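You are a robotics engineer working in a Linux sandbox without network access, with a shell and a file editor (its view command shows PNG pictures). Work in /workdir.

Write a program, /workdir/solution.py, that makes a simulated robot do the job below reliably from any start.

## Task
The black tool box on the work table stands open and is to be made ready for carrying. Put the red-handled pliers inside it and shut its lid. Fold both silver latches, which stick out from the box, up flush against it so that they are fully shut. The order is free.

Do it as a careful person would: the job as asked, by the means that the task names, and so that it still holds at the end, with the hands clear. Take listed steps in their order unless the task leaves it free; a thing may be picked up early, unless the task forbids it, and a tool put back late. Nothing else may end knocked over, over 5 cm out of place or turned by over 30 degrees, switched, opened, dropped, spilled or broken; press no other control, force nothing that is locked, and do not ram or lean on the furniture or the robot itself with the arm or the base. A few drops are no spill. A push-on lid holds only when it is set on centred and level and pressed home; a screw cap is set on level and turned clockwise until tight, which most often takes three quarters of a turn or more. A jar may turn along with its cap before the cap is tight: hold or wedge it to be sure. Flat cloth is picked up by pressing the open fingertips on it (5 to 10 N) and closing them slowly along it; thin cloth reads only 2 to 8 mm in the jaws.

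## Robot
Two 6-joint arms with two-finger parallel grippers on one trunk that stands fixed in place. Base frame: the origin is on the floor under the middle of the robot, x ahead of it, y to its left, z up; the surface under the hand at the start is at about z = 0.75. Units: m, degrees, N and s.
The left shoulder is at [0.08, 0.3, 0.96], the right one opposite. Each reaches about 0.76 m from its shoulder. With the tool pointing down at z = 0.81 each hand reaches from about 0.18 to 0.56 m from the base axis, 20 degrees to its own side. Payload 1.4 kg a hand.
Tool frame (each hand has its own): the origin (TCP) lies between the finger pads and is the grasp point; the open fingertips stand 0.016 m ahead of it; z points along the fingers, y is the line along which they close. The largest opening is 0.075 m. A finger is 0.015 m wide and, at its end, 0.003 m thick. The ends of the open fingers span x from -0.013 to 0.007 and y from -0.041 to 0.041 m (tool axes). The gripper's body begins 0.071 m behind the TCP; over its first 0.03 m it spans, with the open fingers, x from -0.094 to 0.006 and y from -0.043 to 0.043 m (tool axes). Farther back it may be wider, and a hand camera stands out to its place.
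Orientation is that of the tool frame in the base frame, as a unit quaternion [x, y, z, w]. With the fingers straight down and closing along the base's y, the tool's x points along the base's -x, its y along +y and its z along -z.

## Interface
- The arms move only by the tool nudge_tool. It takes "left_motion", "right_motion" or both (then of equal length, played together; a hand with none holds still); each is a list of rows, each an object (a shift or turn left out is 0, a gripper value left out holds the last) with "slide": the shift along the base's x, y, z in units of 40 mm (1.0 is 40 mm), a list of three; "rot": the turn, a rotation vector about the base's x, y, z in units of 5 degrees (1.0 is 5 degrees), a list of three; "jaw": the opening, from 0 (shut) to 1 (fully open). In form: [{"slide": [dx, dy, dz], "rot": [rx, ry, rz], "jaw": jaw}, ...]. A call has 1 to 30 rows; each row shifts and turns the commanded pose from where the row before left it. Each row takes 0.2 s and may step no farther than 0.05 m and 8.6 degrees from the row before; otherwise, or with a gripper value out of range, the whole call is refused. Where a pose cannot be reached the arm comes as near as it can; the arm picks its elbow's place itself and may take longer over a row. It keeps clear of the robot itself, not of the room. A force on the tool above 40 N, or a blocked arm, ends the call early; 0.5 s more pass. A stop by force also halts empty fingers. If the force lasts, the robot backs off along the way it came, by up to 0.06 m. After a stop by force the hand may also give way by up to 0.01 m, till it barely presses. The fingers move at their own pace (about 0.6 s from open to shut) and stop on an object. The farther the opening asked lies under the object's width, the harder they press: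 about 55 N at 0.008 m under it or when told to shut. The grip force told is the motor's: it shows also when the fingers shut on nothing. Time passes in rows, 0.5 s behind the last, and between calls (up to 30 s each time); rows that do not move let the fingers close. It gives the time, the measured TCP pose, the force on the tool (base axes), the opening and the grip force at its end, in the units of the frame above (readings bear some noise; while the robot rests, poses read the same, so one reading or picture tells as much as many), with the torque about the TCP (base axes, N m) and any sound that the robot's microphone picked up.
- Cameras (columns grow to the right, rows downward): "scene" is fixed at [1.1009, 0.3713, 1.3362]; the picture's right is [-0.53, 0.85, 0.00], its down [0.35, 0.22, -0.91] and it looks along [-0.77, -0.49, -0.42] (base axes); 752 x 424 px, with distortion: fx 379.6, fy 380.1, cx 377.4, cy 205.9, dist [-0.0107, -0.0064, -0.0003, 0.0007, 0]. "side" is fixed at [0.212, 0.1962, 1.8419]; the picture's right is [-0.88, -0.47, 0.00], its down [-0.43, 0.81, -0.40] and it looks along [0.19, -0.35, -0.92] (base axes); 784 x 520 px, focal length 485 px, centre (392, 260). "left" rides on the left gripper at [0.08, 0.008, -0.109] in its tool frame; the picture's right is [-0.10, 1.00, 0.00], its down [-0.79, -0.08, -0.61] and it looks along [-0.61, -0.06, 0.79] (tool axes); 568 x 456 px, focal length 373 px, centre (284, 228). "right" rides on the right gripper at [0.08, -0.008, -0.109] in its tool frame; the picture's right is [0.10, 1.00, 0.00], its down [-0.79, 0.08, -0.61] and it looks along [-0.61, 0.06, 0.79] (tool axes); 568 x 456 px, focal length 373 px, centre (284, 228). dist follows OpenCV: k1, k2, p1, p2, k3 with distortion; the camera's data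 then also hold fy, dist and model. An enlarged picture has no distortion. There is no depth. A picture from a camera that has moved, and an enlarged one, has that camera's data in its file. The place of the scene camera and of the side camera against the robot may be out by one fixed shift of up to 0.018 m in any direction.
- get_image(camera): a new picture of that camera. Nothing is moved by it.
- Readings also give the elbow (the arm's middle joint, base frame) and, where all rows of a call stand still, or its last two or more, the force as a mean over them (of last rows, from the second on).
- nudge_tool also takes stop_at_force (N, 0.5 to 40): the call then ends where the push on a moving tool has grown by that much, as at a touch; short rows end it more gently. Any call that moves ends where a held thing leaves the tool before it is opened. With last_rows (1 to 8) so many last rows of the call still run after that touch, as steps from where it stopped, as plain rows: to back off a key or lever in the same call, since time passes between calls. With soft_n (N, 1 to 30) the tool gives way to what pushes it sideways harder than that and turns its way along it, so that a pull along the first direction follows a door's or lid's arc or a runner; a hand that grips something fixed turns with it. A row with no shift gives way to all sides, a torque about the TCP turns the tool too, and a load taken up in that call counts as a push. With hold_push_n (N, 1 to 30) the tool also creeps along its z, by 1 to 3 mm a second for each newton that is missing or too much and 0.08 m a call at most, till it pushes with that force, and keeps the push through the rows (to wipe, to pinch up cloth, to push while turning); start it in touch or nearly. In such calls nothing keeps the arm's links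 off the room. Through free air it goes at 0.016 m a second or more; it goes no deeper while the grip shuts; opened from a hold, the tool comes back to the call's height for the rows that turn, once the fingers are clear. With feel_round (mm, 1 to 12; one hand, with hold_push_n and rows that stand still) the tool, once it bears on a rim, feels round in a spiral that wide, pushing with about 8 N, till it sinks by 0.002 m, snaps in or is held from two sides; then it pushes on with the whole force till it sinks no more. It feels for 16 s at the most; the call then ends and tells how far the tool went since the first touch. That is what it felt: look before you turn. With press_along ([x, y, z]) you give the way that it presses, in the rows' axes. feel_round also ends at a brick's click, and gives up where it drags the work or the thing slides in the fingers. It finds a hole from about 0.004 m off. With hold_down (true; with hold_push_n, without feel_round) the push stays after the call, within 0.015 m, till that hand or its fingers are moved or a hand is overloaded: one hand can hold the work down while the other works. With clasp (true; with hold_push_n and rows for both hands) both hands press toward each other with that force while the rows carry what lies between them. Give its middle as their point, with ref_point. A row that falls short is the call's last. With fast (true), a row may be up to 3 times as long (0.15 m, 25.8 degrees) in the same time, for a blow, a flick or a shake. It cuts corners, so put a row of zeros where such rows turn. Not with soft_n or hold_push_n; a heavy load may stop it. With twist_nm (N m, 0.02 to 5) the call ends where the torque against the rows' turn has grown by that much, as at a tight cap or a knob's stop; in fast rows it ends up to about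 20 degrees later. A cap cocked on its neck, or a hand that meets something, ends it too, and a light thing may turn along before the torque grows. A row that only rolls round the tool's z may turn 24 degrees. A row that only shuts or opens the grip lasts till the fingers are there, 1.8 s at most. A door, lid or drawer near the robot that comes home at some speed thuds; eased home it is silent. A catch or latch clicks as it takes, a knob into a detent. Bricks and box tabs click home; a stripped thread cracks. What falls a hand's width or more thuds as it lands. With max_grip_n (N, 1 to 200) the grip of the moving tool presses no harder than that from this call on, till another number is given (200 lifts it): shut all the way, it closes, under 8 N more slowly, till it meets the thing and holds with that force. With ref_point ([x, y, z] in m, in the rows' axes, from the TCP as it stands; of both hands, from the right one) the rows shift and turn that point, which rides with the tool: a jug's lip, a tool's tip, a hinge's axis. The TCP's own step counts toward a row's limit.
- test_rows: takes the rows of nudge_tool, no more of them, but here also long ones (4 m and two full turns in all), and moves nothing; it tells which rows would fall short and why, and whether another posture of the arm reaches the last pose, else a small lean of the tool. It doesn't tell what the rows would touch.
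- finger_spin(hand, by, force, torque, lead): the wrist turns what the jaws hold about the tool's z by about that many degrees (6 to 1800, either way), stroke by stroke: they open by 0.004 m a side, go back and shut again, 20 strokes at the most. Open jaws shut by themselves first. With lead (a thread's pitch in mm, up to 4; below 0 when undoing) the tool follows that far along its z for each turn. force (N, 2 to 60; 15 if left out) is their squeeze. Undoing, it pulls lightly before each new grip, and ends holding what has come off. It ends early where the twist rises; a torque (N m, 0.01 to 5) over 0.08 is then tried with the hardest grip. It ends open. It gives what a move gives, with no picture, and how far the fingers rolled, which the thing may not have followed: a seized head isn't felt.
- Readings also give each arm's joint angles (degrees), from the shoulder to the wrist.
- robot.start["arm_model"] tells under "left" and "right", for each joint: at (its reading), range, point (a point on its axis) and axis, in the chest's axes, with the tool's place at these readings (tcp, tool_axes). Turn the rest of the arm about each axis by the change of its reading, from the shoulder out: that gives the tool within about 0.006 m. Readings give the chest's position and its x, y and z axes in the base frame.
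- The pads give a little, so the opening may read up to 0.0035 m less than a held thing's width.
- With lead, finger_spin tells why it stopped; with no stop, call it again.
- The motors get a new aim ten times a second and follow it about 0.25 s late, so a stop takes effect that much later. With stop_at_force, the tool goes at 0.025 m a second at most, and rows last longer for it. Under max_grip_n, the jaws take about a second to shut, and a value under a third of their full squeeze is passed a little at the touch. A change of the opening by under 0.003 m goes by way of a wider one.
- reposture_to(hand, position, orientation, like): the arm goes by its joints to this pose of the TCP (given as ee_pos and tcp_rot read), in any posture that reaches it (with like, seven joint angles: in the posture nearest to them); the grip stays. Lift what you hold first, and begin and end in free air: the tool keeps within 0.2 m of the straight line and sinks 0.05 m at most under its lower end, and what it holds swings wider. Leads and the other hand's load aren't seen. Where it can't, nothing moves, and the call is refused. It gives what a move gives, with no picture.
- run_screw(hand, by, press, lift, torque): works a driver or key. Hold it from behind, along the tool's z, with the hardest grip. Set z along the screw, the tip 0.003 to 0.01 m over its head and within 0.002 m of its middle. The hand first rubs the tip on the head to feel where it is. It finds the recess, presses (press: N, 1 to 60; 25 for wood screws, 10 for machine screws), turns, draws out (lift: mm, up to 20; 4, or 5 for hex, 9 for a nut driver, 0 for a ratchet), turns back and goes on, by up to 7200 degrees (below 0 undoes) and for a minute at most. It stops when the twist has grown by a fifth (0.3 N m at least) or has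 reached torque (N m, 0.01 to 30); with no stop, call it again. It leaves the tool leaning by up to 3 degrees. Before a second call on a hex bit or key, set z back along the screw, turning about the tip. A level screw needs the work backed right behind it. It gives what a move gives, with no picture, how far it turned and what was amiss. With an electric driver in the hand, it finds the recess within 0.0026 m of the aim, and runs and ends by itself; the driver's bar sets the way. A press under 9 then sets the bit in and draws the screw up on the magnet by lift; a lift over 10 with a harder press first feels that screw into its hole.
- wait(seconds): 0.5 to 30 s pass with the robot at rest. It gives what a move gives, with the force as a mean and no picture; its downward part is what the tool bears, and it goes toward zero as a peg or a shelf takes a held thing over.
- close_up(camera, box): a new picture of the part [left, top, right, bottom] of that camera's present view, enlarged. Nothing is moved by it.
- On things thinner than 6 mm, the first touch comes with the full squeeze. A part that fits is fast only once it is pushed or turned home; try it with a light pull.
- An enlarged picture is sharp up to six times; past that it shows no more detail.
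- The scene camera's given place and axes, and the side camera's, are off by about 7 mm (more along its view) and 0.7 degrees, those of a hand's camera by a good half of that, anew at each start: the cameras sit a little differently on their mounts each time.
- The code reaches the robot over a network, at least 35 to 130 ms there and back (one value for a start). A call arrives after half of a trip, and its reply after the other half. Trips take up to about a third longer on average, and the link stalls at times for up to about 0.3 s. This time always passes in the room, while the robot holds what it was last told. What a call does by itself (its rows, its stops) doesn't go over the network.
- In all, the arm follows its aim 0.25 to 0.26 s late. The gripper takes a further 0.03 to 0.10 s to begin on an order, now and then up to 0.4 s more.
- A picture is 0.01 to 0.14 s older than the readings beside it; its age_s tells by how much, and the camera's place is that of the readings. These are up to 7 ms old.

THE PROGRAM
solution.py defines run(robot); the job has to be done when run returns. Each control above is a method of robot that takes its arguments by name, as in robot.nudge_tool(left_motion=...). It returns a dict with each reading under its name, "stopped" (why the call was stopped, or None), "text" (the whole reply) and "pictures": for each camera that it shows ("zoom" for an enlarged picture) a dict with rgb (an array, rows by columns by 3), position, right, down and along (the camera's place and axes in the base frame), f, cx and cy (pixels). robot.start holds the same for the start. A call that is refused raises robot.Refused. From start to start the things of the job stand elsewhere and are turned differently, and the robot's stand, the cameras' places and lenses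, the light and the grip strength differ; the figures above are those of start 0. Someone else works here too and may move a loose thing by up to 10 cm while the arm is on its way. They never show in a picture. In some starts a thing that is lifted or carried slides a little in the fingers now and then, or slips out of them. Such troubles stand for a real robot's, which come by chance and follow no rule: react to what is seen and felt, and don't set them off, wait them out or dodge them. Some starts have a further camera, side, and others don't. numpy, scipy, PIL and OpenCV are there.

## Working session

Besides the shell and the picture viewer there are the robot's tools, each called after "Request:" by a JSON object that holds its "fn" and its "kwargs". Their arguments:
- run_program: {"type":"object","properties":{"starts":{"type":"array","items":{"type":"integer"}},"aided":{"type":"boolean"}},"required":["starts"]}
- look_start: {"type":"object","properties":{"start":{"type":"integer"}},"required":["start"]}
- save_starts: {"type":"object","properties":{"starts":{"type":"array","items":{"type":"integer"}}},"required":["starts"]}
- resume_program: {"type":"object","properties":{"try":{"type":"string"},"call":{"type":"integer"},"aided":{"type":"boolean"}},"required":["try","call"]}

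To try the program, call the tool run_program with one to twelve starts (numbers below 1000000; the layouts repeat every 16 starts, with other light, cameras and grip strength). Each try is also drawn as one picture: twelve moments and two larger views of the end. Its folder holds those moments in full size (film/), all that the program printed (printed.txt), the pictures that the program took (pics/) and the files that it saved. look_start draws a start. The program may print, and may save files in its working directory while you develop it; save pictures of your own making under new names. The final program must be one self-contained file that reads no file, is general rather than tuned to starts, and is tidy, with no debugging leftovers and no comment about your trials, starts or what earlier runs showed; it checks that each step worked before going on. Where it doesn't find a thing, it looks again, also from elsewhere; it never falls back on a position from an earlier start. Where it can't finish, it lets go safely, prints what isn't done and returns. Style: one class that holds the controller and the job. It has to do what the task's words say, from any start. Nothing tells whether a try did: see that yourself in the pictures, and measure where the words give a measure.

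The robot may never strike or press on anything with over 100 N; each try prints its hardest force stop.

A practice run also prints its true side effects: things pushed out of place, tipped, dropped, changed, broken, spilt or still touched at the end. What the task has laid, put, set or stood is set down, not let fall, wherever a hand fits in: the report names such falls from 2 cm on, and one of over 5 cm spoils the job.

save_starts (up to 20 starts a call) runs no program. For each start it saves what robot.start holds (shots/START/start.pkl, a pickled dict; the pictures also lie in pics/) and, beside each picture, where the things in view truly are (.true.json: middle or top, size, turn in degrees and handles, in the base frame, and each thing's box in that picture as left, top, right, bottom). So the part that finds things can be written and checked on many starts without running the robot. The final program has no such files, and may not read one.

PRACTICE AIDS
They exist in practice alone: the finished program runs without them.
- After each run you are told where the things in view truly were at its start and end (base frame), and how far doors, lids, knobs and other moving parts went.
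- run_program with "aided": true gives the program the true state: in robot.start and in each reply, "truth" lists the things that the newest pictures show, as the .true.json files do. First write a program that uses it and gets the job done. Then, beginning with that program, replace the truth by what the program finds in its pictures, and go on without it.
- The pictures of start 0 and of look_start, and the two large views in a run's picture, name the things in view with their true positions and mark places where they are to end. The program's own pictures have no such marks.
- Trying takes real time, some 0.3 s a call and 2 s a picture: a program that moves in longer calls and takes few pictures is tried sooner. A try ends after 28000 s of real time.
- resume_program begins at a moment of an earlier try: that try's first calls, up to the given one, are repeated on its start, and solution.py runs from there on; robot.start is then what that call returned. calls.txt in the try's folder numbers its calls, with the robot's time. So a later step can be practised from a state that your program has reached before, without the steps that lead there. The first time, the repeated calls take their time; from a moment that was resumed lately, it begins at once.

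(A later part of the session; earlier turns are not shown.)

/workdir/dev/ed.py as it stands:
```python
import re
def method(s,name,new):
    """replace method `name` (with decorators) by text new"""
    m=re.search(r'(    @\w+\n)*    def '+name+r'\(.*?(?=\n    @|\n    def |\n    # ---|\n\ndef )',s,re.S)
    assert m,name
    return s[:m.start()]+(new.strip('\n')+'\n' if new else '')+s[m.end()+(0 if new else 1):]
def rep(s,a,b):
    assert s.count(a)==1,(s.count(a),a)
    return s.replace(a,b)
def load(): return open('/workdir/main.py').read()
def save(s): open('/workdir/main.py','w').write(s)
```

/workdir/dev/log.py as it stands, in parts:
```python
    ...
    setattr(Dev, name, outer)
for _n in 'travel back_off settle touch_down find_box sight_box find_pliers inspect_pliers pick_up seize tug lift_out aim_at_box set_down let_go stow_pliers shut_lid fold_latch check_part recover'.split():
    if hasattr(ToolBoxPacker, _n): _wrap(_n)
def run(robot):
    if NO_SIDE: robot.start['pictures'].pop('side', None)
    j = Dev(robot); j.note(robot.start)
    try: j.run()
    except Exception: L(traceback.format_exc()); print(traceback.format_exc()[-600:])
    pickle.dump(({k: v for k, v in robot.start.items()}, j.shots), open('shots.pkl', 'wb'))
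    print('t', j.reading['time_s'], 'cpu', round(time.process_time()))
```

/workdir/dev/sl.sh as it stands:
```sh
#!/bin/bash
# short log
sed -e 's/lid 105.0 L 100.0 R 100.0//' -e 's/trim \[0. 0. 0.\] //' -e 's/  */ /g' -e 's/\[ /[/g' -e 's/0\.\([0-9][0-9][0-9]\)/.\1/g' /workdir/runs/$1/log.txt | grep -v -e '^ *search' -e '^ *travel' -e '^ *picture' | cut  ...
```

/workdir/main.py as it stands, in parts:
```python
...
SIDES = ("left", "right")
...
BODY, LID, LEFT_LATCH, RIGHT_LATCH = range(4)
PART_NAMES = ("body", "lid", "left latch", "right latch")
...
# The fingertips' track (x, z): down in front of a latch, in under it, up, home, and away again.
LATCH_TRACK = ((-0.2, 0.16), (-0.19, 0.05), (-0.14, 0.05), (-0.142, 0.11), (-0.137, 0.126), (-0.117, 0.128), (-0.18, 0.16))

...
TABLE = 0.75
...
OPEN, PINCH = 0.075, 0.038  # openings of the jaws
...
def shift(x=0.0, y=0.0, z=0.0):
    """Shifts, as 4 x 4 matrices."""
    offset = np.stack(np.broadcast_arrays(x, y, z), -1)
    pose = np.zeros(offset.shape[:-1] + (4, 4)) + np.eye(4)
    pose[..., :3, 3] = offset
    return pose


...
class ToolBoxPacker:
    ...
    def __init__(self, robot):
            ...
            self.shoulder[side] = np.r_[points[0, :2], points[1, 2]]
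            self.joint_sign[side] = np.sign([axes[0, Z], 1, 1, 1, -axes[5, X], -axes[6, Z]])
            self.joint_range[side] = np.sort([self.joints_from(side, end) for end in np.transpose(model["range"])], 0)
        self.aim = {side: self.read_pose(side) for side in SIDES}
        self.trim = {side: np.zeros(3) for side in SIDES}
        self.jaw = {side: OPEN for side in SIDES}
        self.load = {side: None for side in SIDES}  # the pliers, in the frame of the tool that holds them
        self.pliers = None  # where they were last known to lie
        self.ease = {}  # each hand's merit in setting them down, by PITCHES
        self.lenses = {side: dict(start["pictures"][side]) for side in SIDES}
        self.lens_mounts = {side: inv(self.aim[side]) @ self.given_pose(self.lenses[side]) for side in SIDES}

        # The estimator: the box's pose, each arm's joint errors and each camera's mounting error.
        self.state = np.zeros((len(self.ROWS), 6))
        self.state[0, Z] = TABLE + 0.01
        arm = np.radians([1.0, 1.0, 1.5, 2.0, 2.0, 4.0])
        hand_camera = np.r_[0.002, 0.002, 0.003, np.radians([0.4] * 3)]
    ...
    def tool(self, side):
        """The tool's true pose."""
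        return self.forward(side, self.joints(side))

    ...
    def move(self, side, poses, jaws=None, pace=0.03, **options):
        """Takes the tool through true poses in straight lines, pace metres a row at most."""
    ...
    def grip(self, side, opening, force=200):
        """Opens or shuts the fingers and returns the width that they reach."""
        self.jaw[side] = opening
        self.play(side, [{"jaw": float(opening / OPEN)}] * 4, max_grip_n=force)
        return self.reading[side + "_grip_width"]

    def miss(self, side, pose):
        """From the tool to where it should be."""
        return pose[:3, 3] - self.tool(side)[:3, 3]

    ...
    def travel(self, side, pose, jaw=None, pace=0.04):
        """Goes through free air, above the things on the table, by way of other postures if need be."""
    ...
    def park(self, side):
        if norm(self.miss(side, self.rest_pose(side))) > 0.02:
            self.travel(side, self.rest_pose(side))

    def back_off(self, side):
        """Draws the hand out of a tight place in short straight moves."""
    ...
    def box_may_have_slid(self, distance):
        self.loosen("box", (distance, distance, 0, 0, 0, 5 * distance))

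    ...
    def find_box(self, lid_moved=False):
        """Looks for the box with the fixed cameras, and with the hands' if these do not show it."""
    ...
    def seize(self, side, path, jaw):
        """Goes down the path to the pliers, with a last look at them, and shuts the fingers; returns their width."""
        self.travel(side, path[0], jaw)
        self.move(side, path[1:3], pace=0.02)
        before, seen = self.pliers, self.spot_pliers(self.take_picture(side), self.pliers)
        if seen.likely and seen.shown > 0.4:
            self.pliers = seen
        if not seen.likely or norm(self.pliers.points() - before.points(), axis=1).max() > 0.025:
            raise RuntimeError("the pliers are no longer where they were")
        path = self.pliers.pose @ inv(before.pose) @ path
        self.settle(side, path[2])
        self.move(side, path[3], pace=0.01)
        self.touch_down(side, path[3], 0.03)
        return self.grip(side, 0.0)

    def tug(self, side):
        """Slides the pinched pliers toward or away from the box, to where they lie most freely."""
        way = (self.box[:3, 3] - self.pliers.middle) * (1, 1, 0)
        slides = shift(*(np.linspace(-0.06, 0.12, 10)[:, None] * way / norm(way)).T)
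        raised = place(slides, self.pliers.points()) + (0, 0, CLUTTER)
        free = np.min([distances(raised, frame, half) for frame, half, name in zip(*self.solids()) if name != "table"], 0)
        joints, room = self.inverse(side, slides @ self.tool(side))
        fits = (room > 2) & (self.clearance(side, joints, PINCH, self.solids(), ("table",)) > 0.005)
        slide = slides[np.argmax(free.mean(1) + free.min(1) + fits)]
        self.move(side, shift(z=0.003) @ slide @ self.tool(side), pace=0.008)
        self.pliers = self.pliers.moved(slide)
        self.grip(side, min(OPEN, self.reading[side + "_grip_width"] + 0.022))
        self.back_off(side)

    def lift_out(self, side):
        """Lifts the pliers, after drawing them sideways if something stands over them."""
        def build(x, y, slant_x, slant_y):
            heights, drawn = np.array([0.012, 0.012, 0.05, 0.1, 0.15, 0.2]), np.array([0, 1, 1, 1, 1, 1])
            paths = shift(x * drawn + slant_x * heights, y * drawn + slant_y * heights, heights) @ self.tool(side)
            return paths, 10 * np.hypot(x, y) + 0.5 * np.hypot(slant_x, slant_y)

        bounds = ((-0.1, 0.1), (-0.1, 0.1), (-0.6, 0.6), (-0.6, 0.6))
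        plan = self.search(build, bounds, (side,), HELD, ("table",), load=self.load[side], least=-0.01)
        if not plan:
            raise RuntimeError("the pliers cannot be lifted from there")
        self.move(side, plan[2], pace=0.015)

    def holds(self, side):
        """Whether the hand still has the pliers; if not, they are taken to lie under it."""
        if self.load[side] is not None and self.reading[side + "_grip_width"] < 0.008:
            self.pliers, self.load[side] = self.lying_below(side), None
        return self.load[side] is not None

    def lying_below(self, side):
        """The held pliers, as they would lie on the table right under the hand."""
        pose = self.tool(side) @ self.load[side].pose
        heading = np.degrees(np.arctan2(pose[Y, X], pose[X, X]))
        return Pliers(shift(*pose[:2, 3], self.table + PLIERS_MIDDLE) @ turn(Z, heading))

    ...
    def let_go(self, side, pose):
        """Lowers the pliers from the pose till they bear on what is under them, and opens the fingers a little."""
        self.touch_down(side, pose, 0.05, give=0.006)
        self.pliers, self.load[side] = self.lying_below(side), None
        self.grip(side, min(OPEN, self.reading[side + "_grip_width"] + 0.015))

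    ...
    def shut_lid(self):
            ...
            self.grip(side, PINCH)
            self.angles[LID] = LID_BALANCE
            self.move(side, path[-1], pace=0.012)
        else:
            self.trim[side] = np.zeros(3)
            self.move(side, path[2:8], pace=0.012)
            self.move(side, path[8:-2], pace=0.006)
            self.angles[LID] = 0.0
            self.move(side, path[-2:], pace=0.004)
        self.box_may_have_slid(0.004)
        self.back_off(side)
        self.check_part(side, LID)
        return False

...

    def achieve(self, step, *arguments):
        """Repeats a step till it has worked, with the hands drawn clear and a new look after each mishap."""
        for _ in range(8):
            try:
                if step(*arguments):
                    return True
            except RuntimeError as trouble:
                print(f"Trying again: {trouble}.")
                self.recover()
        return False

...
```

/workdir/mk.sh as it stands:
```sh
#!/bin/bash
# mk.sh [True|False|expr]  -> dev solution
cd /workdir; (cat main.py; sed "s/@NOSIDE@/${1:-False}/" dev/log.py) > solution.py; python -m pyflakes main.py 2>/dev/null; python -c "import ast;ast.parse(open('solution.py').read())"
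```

```bash
cd /workdir/dev && cat > e6.py <<'EOF'
from ed import *
s=load()
s=method(s,'touch_down','''
    def touch_down(self, side, pose, depth, give):
        """Lowers the command from the pose, by depth at most, till the tool has stood still for give of it."""
        lowest, moving = self.tool(side)[Z, 3], 0.0
        for sunk in np.arange(0.004, depth, 0.004):
            self.move(side, shift(z=-sunk) @ pose, pace=0.01)
            if self.tool(side)[Z, 3] < lowest - 0.0015:
                lowest, moving = self.tool(side)[Z, 3], sunk
            elif sunk - moving > give:
                return
''')
s=rep(s,"self.touch_down(side, path[3], 0.03)","self.touch_down(side, path[3], 0.045, give=0.007)")
s=rep(s,"self.touch_down(side, pose, 0.05, give=0.006)","self.touch_down(side, pose, 0.075, give=0.018)")
s=rep(s,"(-0.117, 0.128)","(-0.117, 0.123)")
s=rep(s,'''        self.pliers, self.load[side] = self.lying_below(side), None
        self.grip(side, min(OPEN, self.reading[side + "_grip_width"] + 0.015))
''','''        self.pliers, self.load[side] = self.lying_below(side), None
        self.release(side)
''')
s=rep(s,'''        self.grip(side, min(OPEN, self.reading[side + "_grip_width"] + 0.022))
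''','''        self.release(side)
''')
s=rep(s,'''    def miss(self''','''    def release(self, side):
        self.grip(side, min(OPEN, self.reading[side + "_grip_width"] + 0.018))

    def miss(self''')
s=rep(s,'''        self.move(side, plan[2], pace=0.015)
''','''        self.way_up = plan[2]
        self.move(side, self.way_up, pace=0.015)
''')
s=rep(s,'''        self.ease = {}''','''        self.way_up = None  # the path on which they were lifted
        self.ease = {}''')
s=rep(s,'''            self.move(side, path[-2:], pace=0.004)
''','''            self.move(side, shift(z=(-0.008, 0.0)) @ path[-2:], pace=0.004)
''')
a=s.index("    def achieve(");b=s.index("def run(robot)")
s=s[:a]+'''    def get_ready(self):
        for side in SIDES:
            if self.tool(side)[Z, 3] < TABLE + 0.18:
                self.move(side, shift(-0.06, 0, 0.09) @ self.tool(side))
            self.park(side)
        self.find_box()
        return True

    def draw_back(self, put_down=False):
        """Takes the hands clear. Held pliers stay in the hand, or else are put down where they came from."""
        for side in SIDES:
            try:
                if not self.holds(side) and self.jaw[side] == 0:
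                    self.release(side)
                self.back_off(side)
                if self.holds(side) and put_down:
                    self.travel(side, self.way_up[-1], pace=0.025)
                    self.move(side, self.way_up[::-1], pace=0.015)
                    self.let_go(side, self.way_up[0])
                    self.back_off(side)
                if not self.holds(side):
                    self.park(side)
            except RuntimeError as trouble:
                print(f"While drawing back: {trouble}.")

    def achieve(self, step, *arguments):
        """Repeats a step till it has worked; after a mishap the hands draw clear and the box is looked at anew."""
        mishap = False
        for _ in range(9):
            try:
                if mishap and self.box_found:
                    self.draw_back()
                    self.box_may_have_slid(0.005)
                    self.find_box(lid_moved=True)
                mishap = False
                if step(*arguments):
                    return True
            except RuntimeError as trouble:
                print(f"Trying again: {trouble}.")
                mishap = True
        return False

    def run(self):
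        stowed = self.achieve(self.get_ready) and self.achieve(self.stow_pliers)
        shut = stowed and self.achieve(self.shut_lid)
        done = {"the pliers are not in the box": stowed, "the lid is not shut": shut}
        for part in (RIGHT_LATCH, LEFT_LATCH):
            done[f"the {PART_NAMES[part]} is not shut"] = shut and self.achieve(self.fold_latch, part)
        self.draw_back(put_down=True)
        if all(done.values()):
            print("Done: the pliers are in the box, and its lid and both latches are shut.")
        else:
            print("Not done: " + "; ".join(lack for lack, met in done.items() if not met) + ".")


'''+s[b:]
save(s)
l=open('log.py').read()
l=rep(l,"check_part recover","check_part draw_back")
open('log.py','w').write(l)
EOF
python e6.py; cd ..; ./mk.sh True
```

```text
(no output)
```

Request:
{"fn": "run_program", "kwargs": {"starts": [6,7,4,1], "aided": true}}

```text
start 6: the program ran to its end; ended at 349 s after 154 calls; force stops 0; side effects: none; picture: runs/011_start6/film.png
truly, at the start (base frame, m): pliers middle [0.473, -0.273, 0.758], turned 111.0 degrees; tool box top [0.591, 0.139, 0.76], turned -90.0 degrees; tool box lid middle [0.767, 0.133, 0.975], turned to 105.0 degrees (shut 0.0, open 105.0); left catch middle [0.462, 0.247, 0.841], turned to 100.0 degrees (shut 0.0, open 100.0); right catch middle [0.463, 0.027, 0.835], turned to 100.0 degrees (shut 0.0, open 100.0); tool box middle [0.59, 0.137, 0.82], turned -90.0 degrees; cross-head screwdriver middle [0.766, 0.05, 0.764], turned -95.0 degrees
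truly, at the end (base frame, m): pliers middle [0.627, 0.105, 0.768], turned -79.0 degrees; tool box top [0.578, 0.138, 0.759], turned -87.0 degrees; tool box lid middle [0.571, 0.135, 0.92], turned to -0.0 degrees (shut 0.0, open 105.0); left catch middle [0.452, 0.239, 0.872], turned to 0.1 degrees (shut 0.0, open 100.0); right catch middle [0.465, 0.019, 0.868], turned to 0.0 degrees (shut 0.0, open 100.0)
truly, parts that move: tool box lid turns from 0 (shut) to 105 (open) degrees: 105 at the start, -0 to 105 on the way, -0 at the end; left catch turns from 0 (shut) to 100 (open) degrees: 100 at the start, 0.1 to 100 on the way, 0.1 at the end; right catch turns from 0 (shut) to 100 (open) degrees: 100 at the start, 0 to 100 on the way, 0 at the end
Trying again: right hand: stopped in row 15 (right hand): the held thing left the tool; the commanded pose is now the measured one.
Done: the pliers are in the box, and its lid and both latches are shut.
t 349.1 cpu 101

start 7: the program ran to its end; ended at 282 s after 120 calls; force stops 0; side effects: none; picture: runs/011_start7/film.png
truly, at the start (base frame, m): pliers middle [0.224, -0.21, 0.758], turned -155.0 degrees; tool box top [0.552, 0.07, 0.76], turned -135.0 degrees; tool box lid middle [0.672, -0.059, 0.975], turned to 105.0 degrees (shut 0.0, open 105.0); left catch middle [0.536, 0.236, 0.841], turned to 100.0 degrees (shut 0.0, open 100.0); right catch middle [0.381, 0.081, 0.835], turned to 100.0 degrees (shut 0.0, open 100.0); screw middle [0.551, -0.316, 0.821], turned -135.0 degrees; chair seat middle [0.467, -0.492, 0.79], turned -135.0 degrees; tool box middle [0.55, 0.069, 0.82], turned -135.0 degrees; screw middle [0.643, -0.192, 0.769], turned 156.0 degrees; screw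 middle [0.661, -0.197, 0.771], turned -19.0 degrees; screw middle [0.67, -0.206, 0.77], turned -131.0 degrees; screw middle [0.688, -0.225, 0.769], turned 87.0 degrees; screw middle [0.679, -0.2, 0.771], turned -158.0 degrees; screw middle [0.701, -0.237, 0.766], turned 21.0 degrees; screw middle [0.694, -0.2, 0.766], turned 86.0 degrees; screw middle [0.704, -0.217, 0.767], turned 54.0 degrees
truly, at the end (base frame, m): pliers middle [0.532, 0.045, 0.767], turned 42.0 degrees; tool box top [0.553, 0.071, 0.76], turned -135.0 degrees; tool box lid middle [0.546, 0.074, 0.921], turned to -0.0 degrees (shut 0.0, open 105.0); left catch middle [0.545, 0.232, 0.872], turned to 0.1 degrees (shut 0.0, open 100.0); right catch middle [0.389, 0.077, 0.869], turned to 0.0 degrees (shut 0.0, open 100.0); chair seat middle [0.467, -0.492, 0.79], turned -135.0 degrees; flat screwdriver middle [0.266, -0.679, 0.764], turned -39.0 degrees; screw middle [0.467, -0.221, 0.821], turned -135.0 degrees; screw middle [0.551, -0.316, 0.821], turned -135.0 degrees; gas lift column middle [0.15, -0.834, 1.078], slid to 0.1 (shut 0.0, open 0.1); tension knob middle [0.089, -0.78, 0.846], turned to 720.0 degrees (shut 0.0, open 2160.0); screw middle [0.639, -0.404, 0.821], turned -135.0 degrees; rocking housing middle [0.13, -0.816, 0.809], turned to -0.0 degrees (shut 0.0, open 12.0)
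truly, parts that move: tool box lid turns from 0 (shut) to 105 (open) degrees: 105 at the start, -0 to 105 on the way, -0 at the end; left catch turns from 0 (shut) to 100 (open) degrees: 100 at the start, 0.1 to 100 on the way, 0.1 at the end; right catch turns from 0 (shut) to 100 (open) degrees: 100 at the start, 0 to 100 on the way, 0 at the end; gas lift column slides from 0 (shut) to 100 (open) mm: 100 at the start, 100 to 100 on the way, 100 at the end; tension knob turns from 0 (shut) to 2160 (open) degrees: 720 at the start, 720 to 720 on the way, 720 at the end; rocking housing turns from 0 (shut) to 12 (open) degrees: -0 at the start, -0 to -0 on the way, -0 at the end
Done: the pliers are in the box, and its lid and both latches are shut.
t 282.2 cpu 87

start 4: the program ran to its end; ended at 254 s after 101 calls; force stops 0; side effects: none; picture: runs/011_start4/film.png
truly, at the start (base frame, m): pliers middle [0.287, -0.126, 0.758], turned -174.0 degrees; tool box top [0.658, 0.034, 0.76], turned -135.0 degrees; tool box lid middle [0.778, -0.095, 0.975], turned to 105.0 degrees (shut 0.0, open 105.0); left catch middle [0.642, 0.201, 0.841], turned to 100.0 degrees (shut 0.0, open 100.0); right catch middle [0.487, 0.045, 0.835], turned to 100.0 degrees (shut 0.0, open 100.0); screw middle [0.573, -0.256, 0.821], turned -135.0 degrees; chair seat middle [0.573, -0.527, 0.79], turned -135.0 degrees; screw middle [0.749, -0.227, 0.769], turned 156.0 degrees; tool box middle [0.656, 0.033, 0.82], turned -135.0 degrees; screw middle [0.767, -0.232, 0.771], turned -19.0 degrees; screw middle [0.776, -0.241, 0.77], turned -131.0 degrees; screw middle [0.779, -0.216, 0.767], turned 75.0 degrees; flat screwdriver middle [0.372, -0.714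, 0.764], turned -39.0 degrees; screw middle [0.781, -0.196, 0.766], turned 48.0 degrees; screw middle [0.786, -0.207, 0.766], turned -104.0 degrees; screw tray middle [0.806, -0.242, 0.77], turned -135.0 degrees
truly, at the end (base frame, m): pliers middle [0.638, -0.026, 0.767], turned -136.0 degrees; tool box top [0.658, 0.035, 0.76], turned -135.0 degrees; tool box lid middle [0.651, 0.038, 0.921], turned to -0.0 degrees (shut 0.0, open 105.0); left catch middle [0.649, 0.196, 0.872], turned to 0.1 degrees (shut 0.0, open 100.0); right catch middle [0.494, 0.04, 0.869], turned to 0.0 degrees (shut 0.0, open 100.0); flat screwdriver middle [0.372, -0.714, 0.764], turned -39.0 degrees; chair seat middle [0.573, -0.527, 0.79], turned -135.0 degrees; tension knob middle [0.195, -0.815, 0.846], turned to 720.0 degrees (shut 0.0, open 2160.0); gas lift column middle [0.256, -0.869, 1.078], slid to 0.1 (shut 0.0, open 0.1); screw middle [0.658, -0.351, 0.821], turned -135.0 degrees; rocking housing middle [0.236, -0.852, 0.809], turned to -0.0 degrees (shut 0.0, open 12.0)
truly, parts that move: tool box lid turns from 0 (shut) to 105 (open) degrees: 105 at the start, -0 to 105 on the way, -0 at the end; left catch turns from 0 (shut) to 100 (open) degrees: 100 at the start, 0.1 to 100 on the way, 0.1 at the end; right catch turns from 0 (shut) to 100 (open) degrees: 100 at the start, 0 to 100 on the way, 0 at the end; tension knob turns from 0 (shut) to 2160 (open) degrees: 720 at the start, 720 to 720 on the way, 720 at the end; gas lift column slides from 0 (shut) to 100 (open) mm: 100 at the start, 100 to 100 on the way, 100 at the end; rocking housing turns from 0 (shut) to 12 (open) degrees: -0 at the start, -0 to -0 on the way, -0 at the end
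Done: the pliers are in the box, and its lid and both latches are shut.
t 254.3 cpu 75

start 1: the program ran to its end; ended at 294 s after 121 calls; force stops 0; side effects: none; picture: runs/011_start1/film.png
truly, at the start (base frame, m): pliers middle [0.251, -0.137, 0.758], turned -113.0 degrees; tool box top [0.587, 0.034, 0.76], turned -135.0 degrees; tool box lid middle [0.707, -0.095, 0.975], turned to 105.0 degrees (shut 0.0, open 105.0); left catch middle [0.572, 0.201, 0.841], turned to 100.0 degrees (shut 0.0, open 100.0); right catch middle [0.417, 0.045, 0.835], turned to 100.0 degrees (shut 0.0, open 100.0); screw middle [0.502, -0.256, 0.821], turned -135.0 degrees; chair seat middle [0.502, -0.527, 0.79], turned -135.0 degrees; screw middle [0.678, -0.227, 0.769], turned 156.0 degrees; screw middle [0.684, -0.224, 0.766], turned -90.0 degrees; screw middle [0.696, -0.232, 0.771], turned -19.0 degrees; screw middle [0.705, -0.241, 0.77], turned -131.0 degrees; tool box middle [0.585, 0.033, 0.82], turned -135.0 degrees; washer middle [0.703, -0.216, 0.763], turned -75.0 degrees; screw middle [0.708, -0.216, 0.767], turned 75.0 degrees; screw middle [0.714, -0.235, 0.771], turned -158.0 degrees; screw middle [0.723, -0.26, 0.769], turned 87.0 degrees
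truly, at the end (base frame, m): pliers middle [0.595, 0.009, 0.768], turned -116.0 degrees; tool box top [0.588, 0.035, 0.76], turned -135.0 degrees; tool box lid middle [0.581, 0.038, 0.921], turned to -0.0 degrees (shut 0.0, open 105.0); left catch middle [0.579, 0.197, 0.872], turned to 0.1 degrees (shut 0.0, open 100.0); right catch middle [0.424, 0.041, 0.869], turned to 0.0 degrees (shut 0.0, open 100.0); chair seat middle [0.502, -0.527, 0.79], turned -135.0 degrees; flat screwdriver middle [0.301, -0.714, 0.764], turned -39.0 degrees; screw middle [0.502, -0.256, 0.821], turned -135.0 degrees; screw middle [0.587, -0.351, 0.821], turned -135.0 degrees; tension knob middle [0.124, -0.815, 0.846], turned to 720.0 degrees (shut 0.0, open 2160.0); gas lift column middle [0.185, -0.869, 1.078], slid to 0.1 (shut 0.0, open 0.1)
truly, parts that move: tool box lid turns from 0 (shut) to 105 (open) degrees: 105 at the start, -0 to 105 on the way, -0 at the end; left catch turns from 0 (shut) to 100 (open) degrees: 100 at the start, 0.1 to 100 on the way, 0.1 at the end; right catch turns from 0 (shut) to 100 (open) degrees: 100 at the start, 0 to 100 on the way, 0 at the end; tension knob turns from 0 (shut) to 2160 (open) degrees: 720 at the start, 720 to 720 on the way, 720 at the end; gas lift column slides from 0 (shut) to 100 (open) mm: 100 at the start, 100 to 100 on the way, 100 at the end
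Trying again: the pliers were not caught by both handles.
Done: the pliers are in the box, and its lid and both latches are shut.
t 294.0 cpu 84
```

```bash
cd /workdir; dev/sl.sh 011_start6 215 | sed -e 's/ box \[[^]]*\] pl/ pl/' | awk '/seize/{f=1} f' | grep -v -e '^ *sight_box' | head -75
```

```text
 seize ['right']
 r t44.0 n3 tip [-.121 -.419 .142] err [2. -3. 6.] [-0.1 -0.7 -0.5] F [0.9, 0.6, 1.6] w .075 | pl [.473, -.273, .758] 111.0 tilt 1
 r t45.3 n4 tip [-.121 -.421 .061] err [2. -2. 5.] [-0.1 -0.7 -0.5] F [0.3, -0.1, 1.6] w .075 | pl [.473, -.273, .758] 111.0 tilt 1
 spot right score 0.89 shown 1.00 at [.475 -0.28 .761] 111.5 spread 0
 settle ['right']
 r t47.3 n1 tip [-.121 -.417 .053] err [-2. -3. 2.] [-0.2 -0. -0.5] trim [1. 3. -4.] F [-2.3, -2.1, 2.1] w .075 | pl [.473, -.273, .758] 111.0 tilt 1
 r t48.1 n1 tip [-.119 -.417 .055] err [-1. -3. 1.] [-0. -0.2 -0.5] trim [2. 3. -2.] F [-4.2, -1.6, 0.4] w .075 | pl [.473, -.273, .758] 111.0 tilt 1
 r t49.5 n4 tip [-.114 -.417 .021] err [4. -1. 5.] [0.1 -0.6 -0.4] trim [2. 3. -2.] F [-1.0, -0.4, 1.9] w .075 | pl [.473, -.273, .758] 111.0 tilt 1
 touch_down ['right']
 r t50.2 n1 tip [-.114 -.417 .018] err [4. -1. 6.] [0.1 -0.8 -0.4] trim [2. 3. -2.] F [-0.4, -0.5, 1.5] w .075 | pl [.473, -.273, .758] 111.0 tilt 1
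 r t51.0 n1 tip [-.114 -.417 .014] err [4. -1. 6.] [0.1 -0.8 -0.4] trim [2. 3. -2.] F [1.0, -0.2, 1.7] w .075 | pl [.473, -.273, .758] 111.0 tilt 1
 r t51.8 n1 tip [-.115 -.417 0.01 ] err [3. -1. 6.] [0.1 -0.8 -0.4] trim [2. 3. -2.] F [0.6, -0.3, 1.7] w .075 | pl [.473, -.273, .758] 111.0 tilt 1
 r t52.6 n1 tip [-.115 -.417 .005] err [3. -1. 5.] [0.1 -0.6 -0.4] trim [2. 3. -2.] F [0.4, 0.0, 2.0] w .075 | pl [.473, -.273, .758] 111.0 tilt 1
 r t53.3 n1 tip [-.114 -.417 .003] err [3. -1. 7.] [0.1 -0.8 -0.6] trim [2. 3. -2.] F [-0.6, 0.6, 3.7] w .075 | pl [.473, -.273, .758] 111.0 tilt 1
 r t54.1 n1 tip [-.114 -.418 .003] err [3. -1. 11.] [0.1 -0.8 -0.6] trim [2. 3. -2.] F [-2.5, -0.1, 5.3] w .075 | pl [.473, -.273, .758] 111.0 tilt 1
 r t54.9 n1 tip [-.114 -.418 .003] err [3. -1. 15.] [-0.3 -0.7 -0.3] trim [2. 3. -2.] F [-5.1, -0.6, 7.9] w .075 | pl [.473, -.273, .758] 111.0 tilt 1
 r t56.5 n4 tip [-.121 -.421 .002] err [-2. -4. 14.] [-1.3 0.2 -0.4] trim [2. 3. -2.] F [-5.6, -0.9, 6.3] w .0487 | pl [.473, -.273, .758] 111.0 tilt 1
 lift_out ['right']
 r t62.2 n18 tip [-.122 -.413 .137] err [-1. 1. -62.] [0.3 0.8 0.2] F [0.1, 0.5, 1.5] w 0.0 stopped in row 15 (right hand): the held thing left the tool; the commanded pose is now the measured one | box [0.59, .137,
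 !! right hand: stopped in row 15 (right hand): the held thing left the tool; the commanded pose is now the measured one
 !! right hand: stopped in row 15 (right hand): the held thing left the tool; the commanded pose is now the measured one
 !! right hand: stopped in row 15 (right hand): the held thing left the tool; the commanded pose is now the measured one
draw_back []
 back_off ['left']
 r t63.8 n4 tip [-.122 -.413 .137] err [-0. 0. 0.] [0. 0. 0.] F [-0.1, -0.2, 0.4] w .0179 | pl [0.47, -.269, .758] 112.0 tilt 1
 back_off ['right']
 r t70.5 n30 tip [-.257 -.571 .223] err [50. 17. -27.] [-6.1 9.3 40.9] F [5.8, -0.2, 1.8] w .0179 | pl [0.47, -.269, .758] 112.0 tilt 1
 r t72.6 n8 tip [-0.31 -0.59 .249] err [0. -1. -2.] [-0.2 0.1 0.5] F [4.8, -1.2, 2.4] w .0179 | pl [0.47, -.269, .758] 112.0 tilt 1
find_box []
 angle lid 105.0 [125, 116, 99, 60, 15, -9, -17, -47, -45, -53, -48, -42, -66, -71, -117, -136, -142, -150, -156, -164, -163, -160, -162, -161, -149, -105, -82, -86, -81, -86, -68, 8, 31, 10, 67, 119, 98, 101, 165, 
 observe scene False q 0.86 n [1120. 1007. 36. 43.] ang [0. 104.5 97. 97.5] box [.595 .139 .763] [2.1 0.5 -0.1] 
stow_pliers []
 find_pliers []
 inspect_pliers ['right']
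 r t76.7 n6 tip [-.364 -.555 .272] err [0. -2. -1.] [0.1 -0.5 0.1] F [0.9, -2.9, 2.9] w .0179 | pl [0.47, -.269, .758] 112.0 tilt 1
 observe right False q 1.00 n [266. 265. 0. 0.] ang [0. 105. 100. 100.] box [.594 0.14 .764] [2.3 0.7 -0.1] [-0.6 -0. -1.4 0. -0.7 -4.4]
 spot right score 0.62 shown 1.00 at [0.47 -.278 .761] 109.3 spread 2
 pick_up []
 r t85.6 n24 tip [-.045 -.349 .298] err [-4. -2. -3.] [-0.3 0.7 -0.5] F [-1.0, -0.9, 0.1] w .0179 | pl [0.47, -.269, .758] 112.0 tilt 1
 observe right False q 0.84 n [1255. 872. 85. 136.] ang [0. 105. 100. 100.] box [.595 .138 .765] [2.3 0.7 0.1] [-0.9 0.3 -1.3 -0.1 -0.4 -4.4]
 inspect_pliers ['right']
 r t89.3 n9 tip [-.108 -.393 .284] err [-0. 1. -10.] [0.2 1.2 -0.1] F [2.0, 0.7, -1.2] w .0179 | pl [0.47, -.269, .758] 112.0 tilt 1
 observe right False q 0.81 n [435. 561. 0. 11.] ang [0. 105. 100. 86.9] box [.596 .137 .765] [2.3 0.6 0.1] [-0.9 0.2 -1.4 -0.2 -0.6 -4.4]
 spot right score 0.96 shown 1.00 at [.469 -.278 .762] 111.1 spread 0
 seize ['right']
 r t93.9 n6 tip [-.133 -0.41 .137] err [-2. -0. 1.] [0.5 -0.3 -0.2] F [-4.4, -1.2, -0.3] w .0748 | pl [0.47, -.269, .758] 112.0 tilt 1
 r t95.3 n4 tip [-.128 -.411 .058] err [1. 2. 2.] [0.5 -0.1 -0.1] F [0.7, -0.6, 2.2] w .0748 | pl [0.47, -.269, .758] 112.0 tilt 1
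 spot right score 0.87 shown 0.96 at [.472 -.277 .762] 111.9 spread 0
 settle ['right']
 r t97.0 n1 tip [-.128 -.411 .053] err [-5. 1. -1.] [0.1 0.4 -0.4] trim [2. -1. -2.] F [-7.1, -2.3, 0.7] w .0748 | pl [0.47, -.269, .758] 112.0 tilt 1
 r t97.7 n1 tip [-.124 -.412 .056] err [-3. 2. -1.] [0.2 0.2 -0.4] trim [4. -1. 1.] F [-3.1, -1.3, 0.5] w .0748 | pl [0.47, -.269, .758] 112.0 tilt 1
 r t99.1 n4 tip [-0.12 -.412 .021] err [1. 3. 2.] [0.2 -0.2 -0.3] trim [4. -1. 1.] F [-1.2, 0.8, 1.8] w .0748 | pl [0.47, -.269, .758] 112.0 tilt 1
 touch_down ['right']
 r t99.8 n1 tip [-.119 -.412 .017] err [1. 3. 2.] [0.2 -0.2 -0.3] trim [4. -1. 1.] F [-3.7, -0.9, 3.4] w .0748 | pl [0.47, -.269, .758] 112.0 tilt 1
 r t100.6 n1 tip [-.119 -.412 .013] err [1. 3. 2.] [0.3 -0.3 -0.3] trim [4. -1. 1.] F [0.3, 1.0, 1.2] w .0748 | pl [0.47, -.269, .758] 112.0 tilt 1
 r t101.4 n1 tip [-.119 -.412 .009] err [1. 3. 2.] [0.2 -0.2 -0.2] trim [4. -1. 1.] F [-0.3, 0.8, 1.4] w .0748 | pl [0.47, -.269, .758] 112.0 tilt 1
 r t102.1 n1 tip [-.119 -.412 .006] err [1. 3. 3.] [0.2 -0.2 -0.2] trim [4. -1. 1.] F [-0.6, -0.5, 1.7] w .0748 | pl [0.47, -.269, .758] 112.0 tilt 1
 r t102.9 n1 tip [-.119 -.412 .001] err [2. 4. 2.] [0.3 -0.3 -0.3] trim [4. -1. 1.] F [1.3, 1.1, 0.9] w .0748 | pl [0.47, -.269, .758] 112.0 tilt 1
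 r t103.7 n1 tip [-.118 -.412 .001] err [2. 4. 6.] [0.3 -0.3 -0.3] trim [4. -1. 1.] F [-3.2, -0.7, 4.8] w .0748 | pl [0.47, -.269, .758] 112.0 tilt 1
 r t104.5 n1 tip [-.118 -.412 .001] err [2. 4. 10.] [0.3 -0.3 -0.3] trim [4. -1. 1.] F [-2.4, -0.3, 5.9] w .0748 | pl [0.47, -.269, .758] 112.0 tilt 1
 r t106.0 n4 tip [-.121 -.414 0. ] err [-1. 2. 9.] [-0.3 0.3 0. ] trim [4. -1. 1.] F [-2.9, 0.1, 5.1] w .0482 | pl [.473, -.268, .758] 111.0 tilt 1
 lift_out ['right']
 r t112.1 n18 tip [-.126 -.407 .183] err [-4. 2. -17.] [-0.3 2.6 -0. ] trim [4. -1. 1.] F [-2.7, 0.5, -5.4] w .0482 | pl [.474, -.267, .937] 111.0 tilt 3
 set_down ['right']
 find_box []
 observe scene False q 0.87 n [1119. 1007. 15. 17.] ang [0. 104.6 100. 95.3] box [.596 .137 .766] [2.3 0.6 0.1] 
 r t122.6 n30 tip [.006 -.251 .302] err [-10. -181. 45.] [-38.6 -19.6 21.5] F [-8.9, -2.2, -5.9] w .0482 | pl [.589, -.122, 1.049] -61.0 tilt 62
 r t125.5 n12 tip [.006 -.075 .221] err [-9. -7. -25.] [-2.8 3.1 0.1] F [-8.2, -4.6, -3.4] w .0482 | pl [.583, .061, .975] -81.0 tilt 45
 observe right False q 0.66 n [440. 656. 0. 0.] ang [0. 105. 100. 100.] box [.592 .137 .765] [2.4 0.8 0.1] [-0.8 -0.1 -1.3 0.8 -0.8 -4.8]
 settle ['right']
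 r t127.7 n3 tip [.015 -.069 .244] err [-7. -6. -21.] [-2.4 2.2 0.1] trim [7. 4. 18.] F [-12.1, -7.1, -4.8] w .0482 | pl [.593, .067, .997] -82.0 tilt 47
 r t132.7 n22 tip [.048 -.045 .026] err [-9. -7. -21.] [-2.2 2.5 0.2] trim [7. 4. 18.] F [-9.9, -7.4, 0.1] w .0482 | pl [.622, .096, .781] -82.0 tilt 40
 let_go ['right']
 touch_down ['right']
 r t133.4 n1 tip [.049 -.044 .025] err [-8. -7. -18.] [-2. 2.3 0.3] trim [7. 4. 18.] F [-2.5, -3.1, 0.1] w .0482 | pl [.623, .097, .779] -82.0 tilt 40
```

View /workdir/runs/011_start6/film.png

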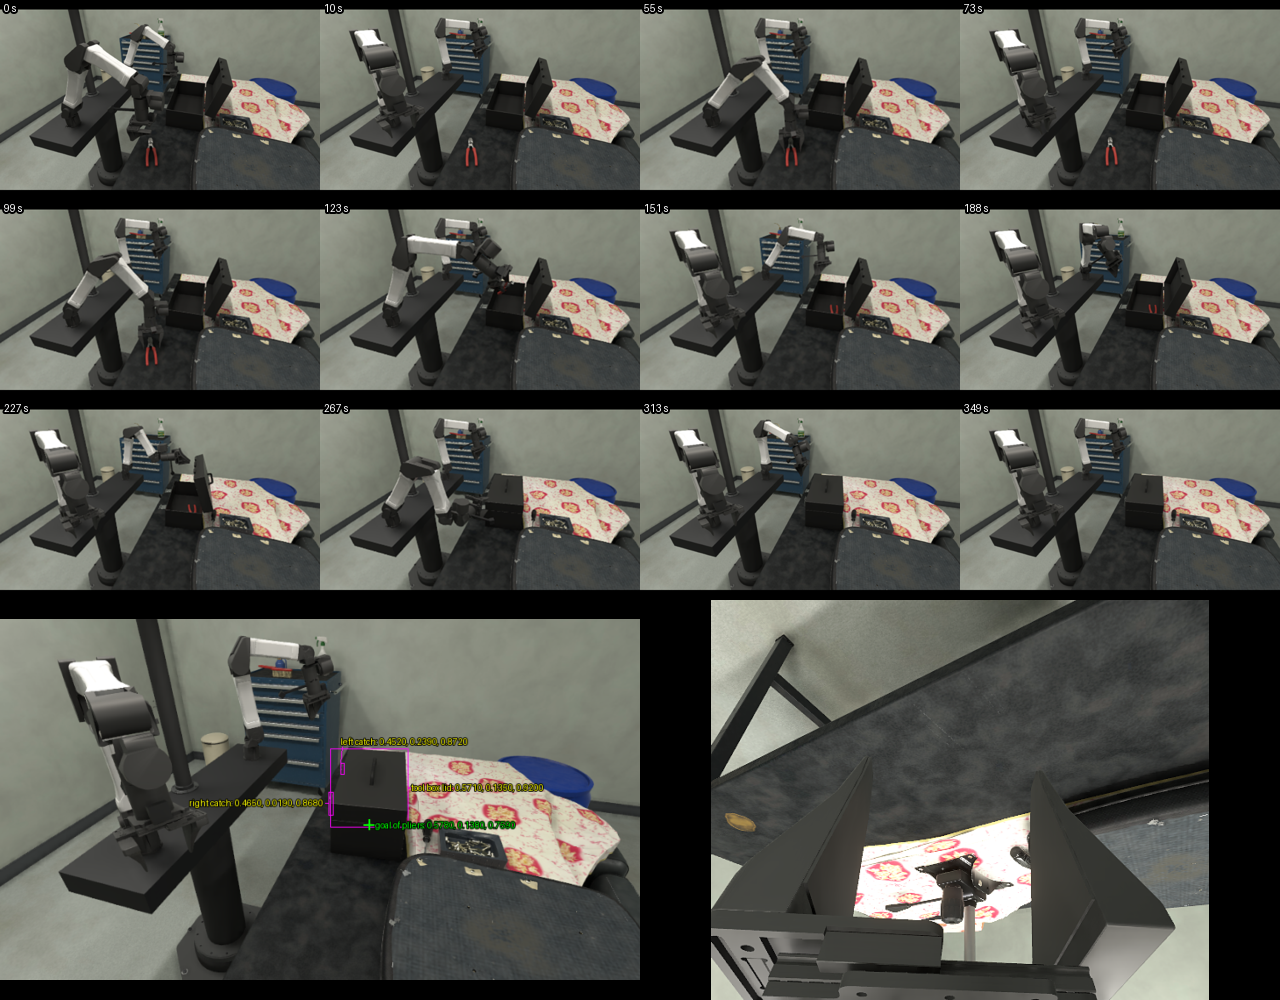

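```bash
cd /workdir && dev/sl.sh 011_start6 260 | sed -e 's/ pl \[[^]]*\] [-0-9.]* tilt [0-9]*//' -e 's/ err \[[^]]*\] \[[^]]*\]//' | awk '/^shut_lid/{f=1} /^fold_latch/{f=0} f' | cut -c1-170 | grep -v -e sight_box -e aim_at; grep -h search runs/011_start6/log.txt | tail -9
```

```text
shut_lid []
 l t161.2 n12 tip [-.091 -.027 0.22 ] F [6.9, -1.5, 1.6] w .075 | box [0.59, .137, 0.82]
 observe left False q 0.84 n [872. 984. 0. 0.] ang [0. 105. 100. 100.] box [.593 .136 .761] [2.2 0.9 0. ] [-0.1 -0.4 -1.2 -0.8 0.8 -1.8]
 l t165.4 n12 tip [0.12 .197 .284] F [-6.9, -0.6, -1.0] w .0381 | box [0.59, .137, 0.82]
 settle ['left']
 l t166.2 n1 tip [.128 .198 .288] trim [5. 1. 1.] F [-13.3, 0.5, -3.2] w .0381 | box [0.59, .137, 0.82]
 l t166.9 n1 tip [.128 0.2 .288] trim [4. 2. -2.] F [-0.4, 0.7, 0.5] w .0381 | box [0.59, .137, 0.82]
 l t167.7 n1 tip [.127 .199 .284] trim [3. 1. -4.] F [2.1, -0.2, 2.0] w .0381 | box [0.59, .137, 0.82]
 l t169.3 n5 tip [.175 0.2 .271] trim [3. 1. -4.] F [-3.6, -0.7, 0.8] w .0381 | box [0.59, .137, 0.82]
 l t171.0 n4 tip [.175 .198 .271] trim [3. 1. -4.] F [-0.9, -0.2, 1.8] w .0039 | box [0.59, .137, 0.82]
 l t174.6 n15 tip [.072 .206 .273] trim [3. 1. -4.] F [10.3, -0.8, -3.3] w .0039 | lid 73.9 L 100.0 R 100.0 box [.579, .138, .819]
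 l t176.2 n4 tip [.069 .199 .265] trim [3. 1. -4.] F [3.9, -0.8, -1.9] w .0378 | box [.581, .137, 0.82]
 l t177.7 n5 tip [0.02 .199 .252] trim [3. 1. -4.] F [6.0, 0.3, -2.7] w .0378 | box [.581, .137, 0.82]
 back_off ['left']
 l t179.1 n4 tip [-.008 .199 .278] F [5.0, 0.3, -2.4] w .0378 | box [.581, .137, 0.82]
 check_part ['left', 1]
 l t186.3 n30 tip [-.189 -.075 .271] F [-4.5, 6.1, -4.9] w .0378 | box [.581, .137, 0.82]
 observe left False q 0.70 n [1830. 1352. 56. 8.] ang [0. 66.3 98.5 100. ] box [.588 .135 .762] [2.2 0.7 1.7] [0.3 -0.4 -0.8 -1.5 1.5 -1.5]
 angle lid 105.0 [254, 21, 18, 8, 190, 56, -102, -152, -172, -176, 55, 235, 83, 48, -55, -131, -103, -128, -119, -72, -117, -95, -79, -42, -28, 60, 91, 112, 132, 160, 245
shut_lid []
 l t195.8 n9 tip [-.052 0.05 .279] F [6.1, -2.7, 3.1] w .0378 | box [.581, .137, 0.82]
 observe left False q 0.83 n [544. 1703. 0. 0.] ang [0. 100.1 100. 100. ] box [.603 .142 .764] [2.2 0.6 1.3] [0.6 -0.6 -0.5 -3.3 1.5 -0.4]
shut_lid []
 l t203.7 n6 tip [-0.04 .128 .212] F [-4.0, -0.5, -1.3] w .0378 | box [.581, .137, 0.82]
 observe left False q 0.84 n [952. 1434. 0. 0.] ang [0. 105. 100. 100.] box [0.59 .138 .762] [1.9 0.7 1.2] [0.4 -0.9 -0.4 -1.9 1.1 -1.4]
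shut_lid []
 l t211.3 n6 tip [.005 .101 0.28 ] F [-6.8, -0.1, -2.9] w .0378 | box [.581, .137, 0.82]
 observe left False q 0.72 n [304. 1638. 0. 0.] ang [0. 103.9 100. 100. ] box [.589 .135 .764] [2.1 0.7 1.5] [0.6 -1. -0.8 -1.7 1.5 -1. ]
 l t214.9 n9 tip [.122 .196 .292] F [-6.4, -0.9, -1.4] w .0378 | box [.581, .137, 0.82]
 settle ['left']
 l t215.7 n1 tip [.126 .199 .285] trim [3. 2. -6.] F [-7.9, -0.8, -1.0] w .0378 | box [.581, .137, 0.82]
 l t217.3 n5 tip [.174 .199 .267] trim [3. 2. -6.] F [-4.5, -1.2, 0.5] w .0378 | box [.581, .137, 0.82]
 l t218.8 n4 tip [.175 .203 .268] trim [3. 2. -6.] F [-7.4, 0.1, -0.5] w .0039 | box [.581, .137, 0.82]
 l t222.4 n15 tip [.072 .208 .272] trim [3. 2. -6.] F [10.9, 0.8, -4.4] w .0039 | lid 70.2 L 100.0 R 100.0 box [.576, .137, .819]
 l t224.0 n4 tip [0.07 .202 .265] trim [3. 2. -6.] F [3.0, -0.2, -2.2] w .0378 | lid 70.2 L 100.0 R 100.0 box [.576, .137, .819]
 l t225.5 n5 tip [.022 0.2 .252] trim [3. 2. -6.] F [3.0, -0.5, -0.3] w .0378 | lid 70.2 L 100.0 R 100.0 box [.576, .137, .819]
 back_off ['left']
 l t226.9 n4 tip [-.005 .202 .279] F [5.7, -0.3, -1.4] w .0378 | lid 70.2 L 100.0 R 100.0 box [.576, .137, .819]
 check_part ['left', 1]
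 l t233.4 n27 tip [-.273 .011 .302] F [-2.4, 3.0, -6.8] w .0378 | lid 70.2 L 100.0 R 100.0 box [.576, .137, .819]
 observe left False q 0.89 n [1821. 1374. 51. 66.] ang [0. 71.4 98.5 97.2] box [0.58 .133 .759] [1.8 0.4 2.5] [0.9 1.4 -2.6 -1. 2.6 -0.7]
 angle lid 70.0 [197, -40, 29, -5, 70, -7, -61, 29, -118, -103, 291, 181, 223, 162, 137, 51, 50, -9, 78, 91, 190, 283, 328, 345, 399, 520, 787, 978, 1053, 1021, 856, 684,
shut_lid []
 l t243.8 n15 tip [-0.28 .348 .226] F [-0.2, -0.7, 0.6] w .0378 | lid 70.2 L 100.0 R 100.0 box [.576, .137, .819]
 r t250.1 n27 tip [.058 -.264 0.26 ] F [-8.3, 0.7, 0.2] w .0664 | lid 70.2 L 100.0 R 100.0 box [.576, .137, .819]
 observe right False q 0.84 n [0. 933. 0. 0.] ang [0. 71.6 100. 100. ] box [.588 .138 .757] [1.4 0.5 1.9] [-0.6 1.8 -1.1 0.9 1.1 -4.5]
 r t252.3 n3 tip [.065 -.226 .292] F [2.5, -0.4, -1.5] w .075 | lid 70.2 L 100.0 R 100.0 box [.576, .137, .819]
 settle ['right']
 r t253.1 n1 tip [.066 -.224 .294] trim [0. 1. 5.] F [7.4, 0.1, -1.7] w .075 | lid 70.2 L 100.0 R 100.0 box [.576, .137, .819]
 r t253.9 n1 tip [.066 -.224 .294] trim [-1. 0. 9.] F [5.8, -1.3, -0.8] w .075 | lid 70.2 L 100.0 R 100.0 box [.576, .137, .819]
 r t254.6 n1 tip [.065 -.224 .299] trim [-1. -0. 12.] F [6.3, -0.3, -0.3] w .075 | lid 70.2 L 100.0 R 100.0 box [.576, .137, .819]
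 r t256.2 n5 tip [.075 -.173 .318] trim [-1. -0. 12.] F [-6.3, -1.6, -0.4] w .075 | lid 71.2 L 100.0 R 100.0 box [.576, .137, .819]
 r t259.4 n13 tip [-.034 -.176 0.21 ] F [5.7, 1.1, -3.3] w .075 | lid 23.6 L 100.0 R 100.0 box [.576, .137, .819]
 r t263.1 n15 tip [-.068 -.178 .148] F [4.5, 0.7, -5.0] w .075 | lid 2.5 L 100.0 R 100.0 box [.576, .137, .819]
 r t266.8 n16 tip [-.083 -.232 .159] F [2.3, 1.0, -1.6] w .075 ['heard: thud'] | lid -0.0 L 100.0 R 100.0 box [.576, .137, .819]
 back_off ['right']
 r t268.2 n4 tip [-.083 -.257 .181] F [1.2, 1.7, -2.4] w .075 | lid -0.0 L 100.0 R 100.0 box [.576, .137, .819]
 check_part ['right', 1]
 r t275.3 n30 tip [-.302 -.228 .317] F [-0.3, -0.9, -4.6] w .075 | lid -0.0 L 100.0 R 100.0 box [.576, .137, .819]
 r t276.1 n1 tip [-.316 -.232 .316] F [-1.4, -0.8, -5.0] w .075 | lid -0.0 L 100.0 R 100.0 box [.576, .137, .819]
 observe right False q 0.89 n [943. 1077. 111. 124.] ang [0. 0. 100. 100.] box [.581 .133 .756] [1.4 0.4 2.9] [-0.5 1.6 -1.9 0.1 -0.1 -3.9]
 angle lid 0.0 [898, 457, 265, 71, 53, 317, 249, 24, -19, -139, -145, -263, -267, -208, -144, -96, -163, -264, -276, -279, -266, -274, -254, -240, -243, -245, -164, -193,
shut_lid []
  search None
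  search (1.17, 'left', [[2.0, 35.0, 68.0, 6.0, -0.0, 2.0], [3.0, 19.0, 130.0, -68.0, 2.0, 2.0]])
  search None
  search (1.18, 'left', [[3.0, 35.0, 69.0, 4.0, 1.0, 3.0], [4.0, 21.0, 126.0, -66.0, 3.0, 2.0]])
  search None
  search (1.17, 'left', [[3.0, 36.0, 67.0, 5.0, 1.0, 2.0], [4.0, 20.0, 129.0, -68.0, 3.0, 1.0]])
  search (1.99, 'right', [[2.0, 55.0, 66.0, -56.0, -74.0, 6.0], [3.0, 39.0, 129.0, -72.0, -74.0, -92.0]])
  search (1.92, 'left', [[-65.0, 26.0, 119.0, -11.0, -61.0, 50.0], [-62.0, 28.0, 118.0, -15.0, -59.0, 54.0]])
  search (1.61, 'left', [[-45.0, 2.0, 152.0, -21.0, -60.0, 52.0], [-42.0, 5.0, 150.0, -25.0, -58.0, 56.0]])
```

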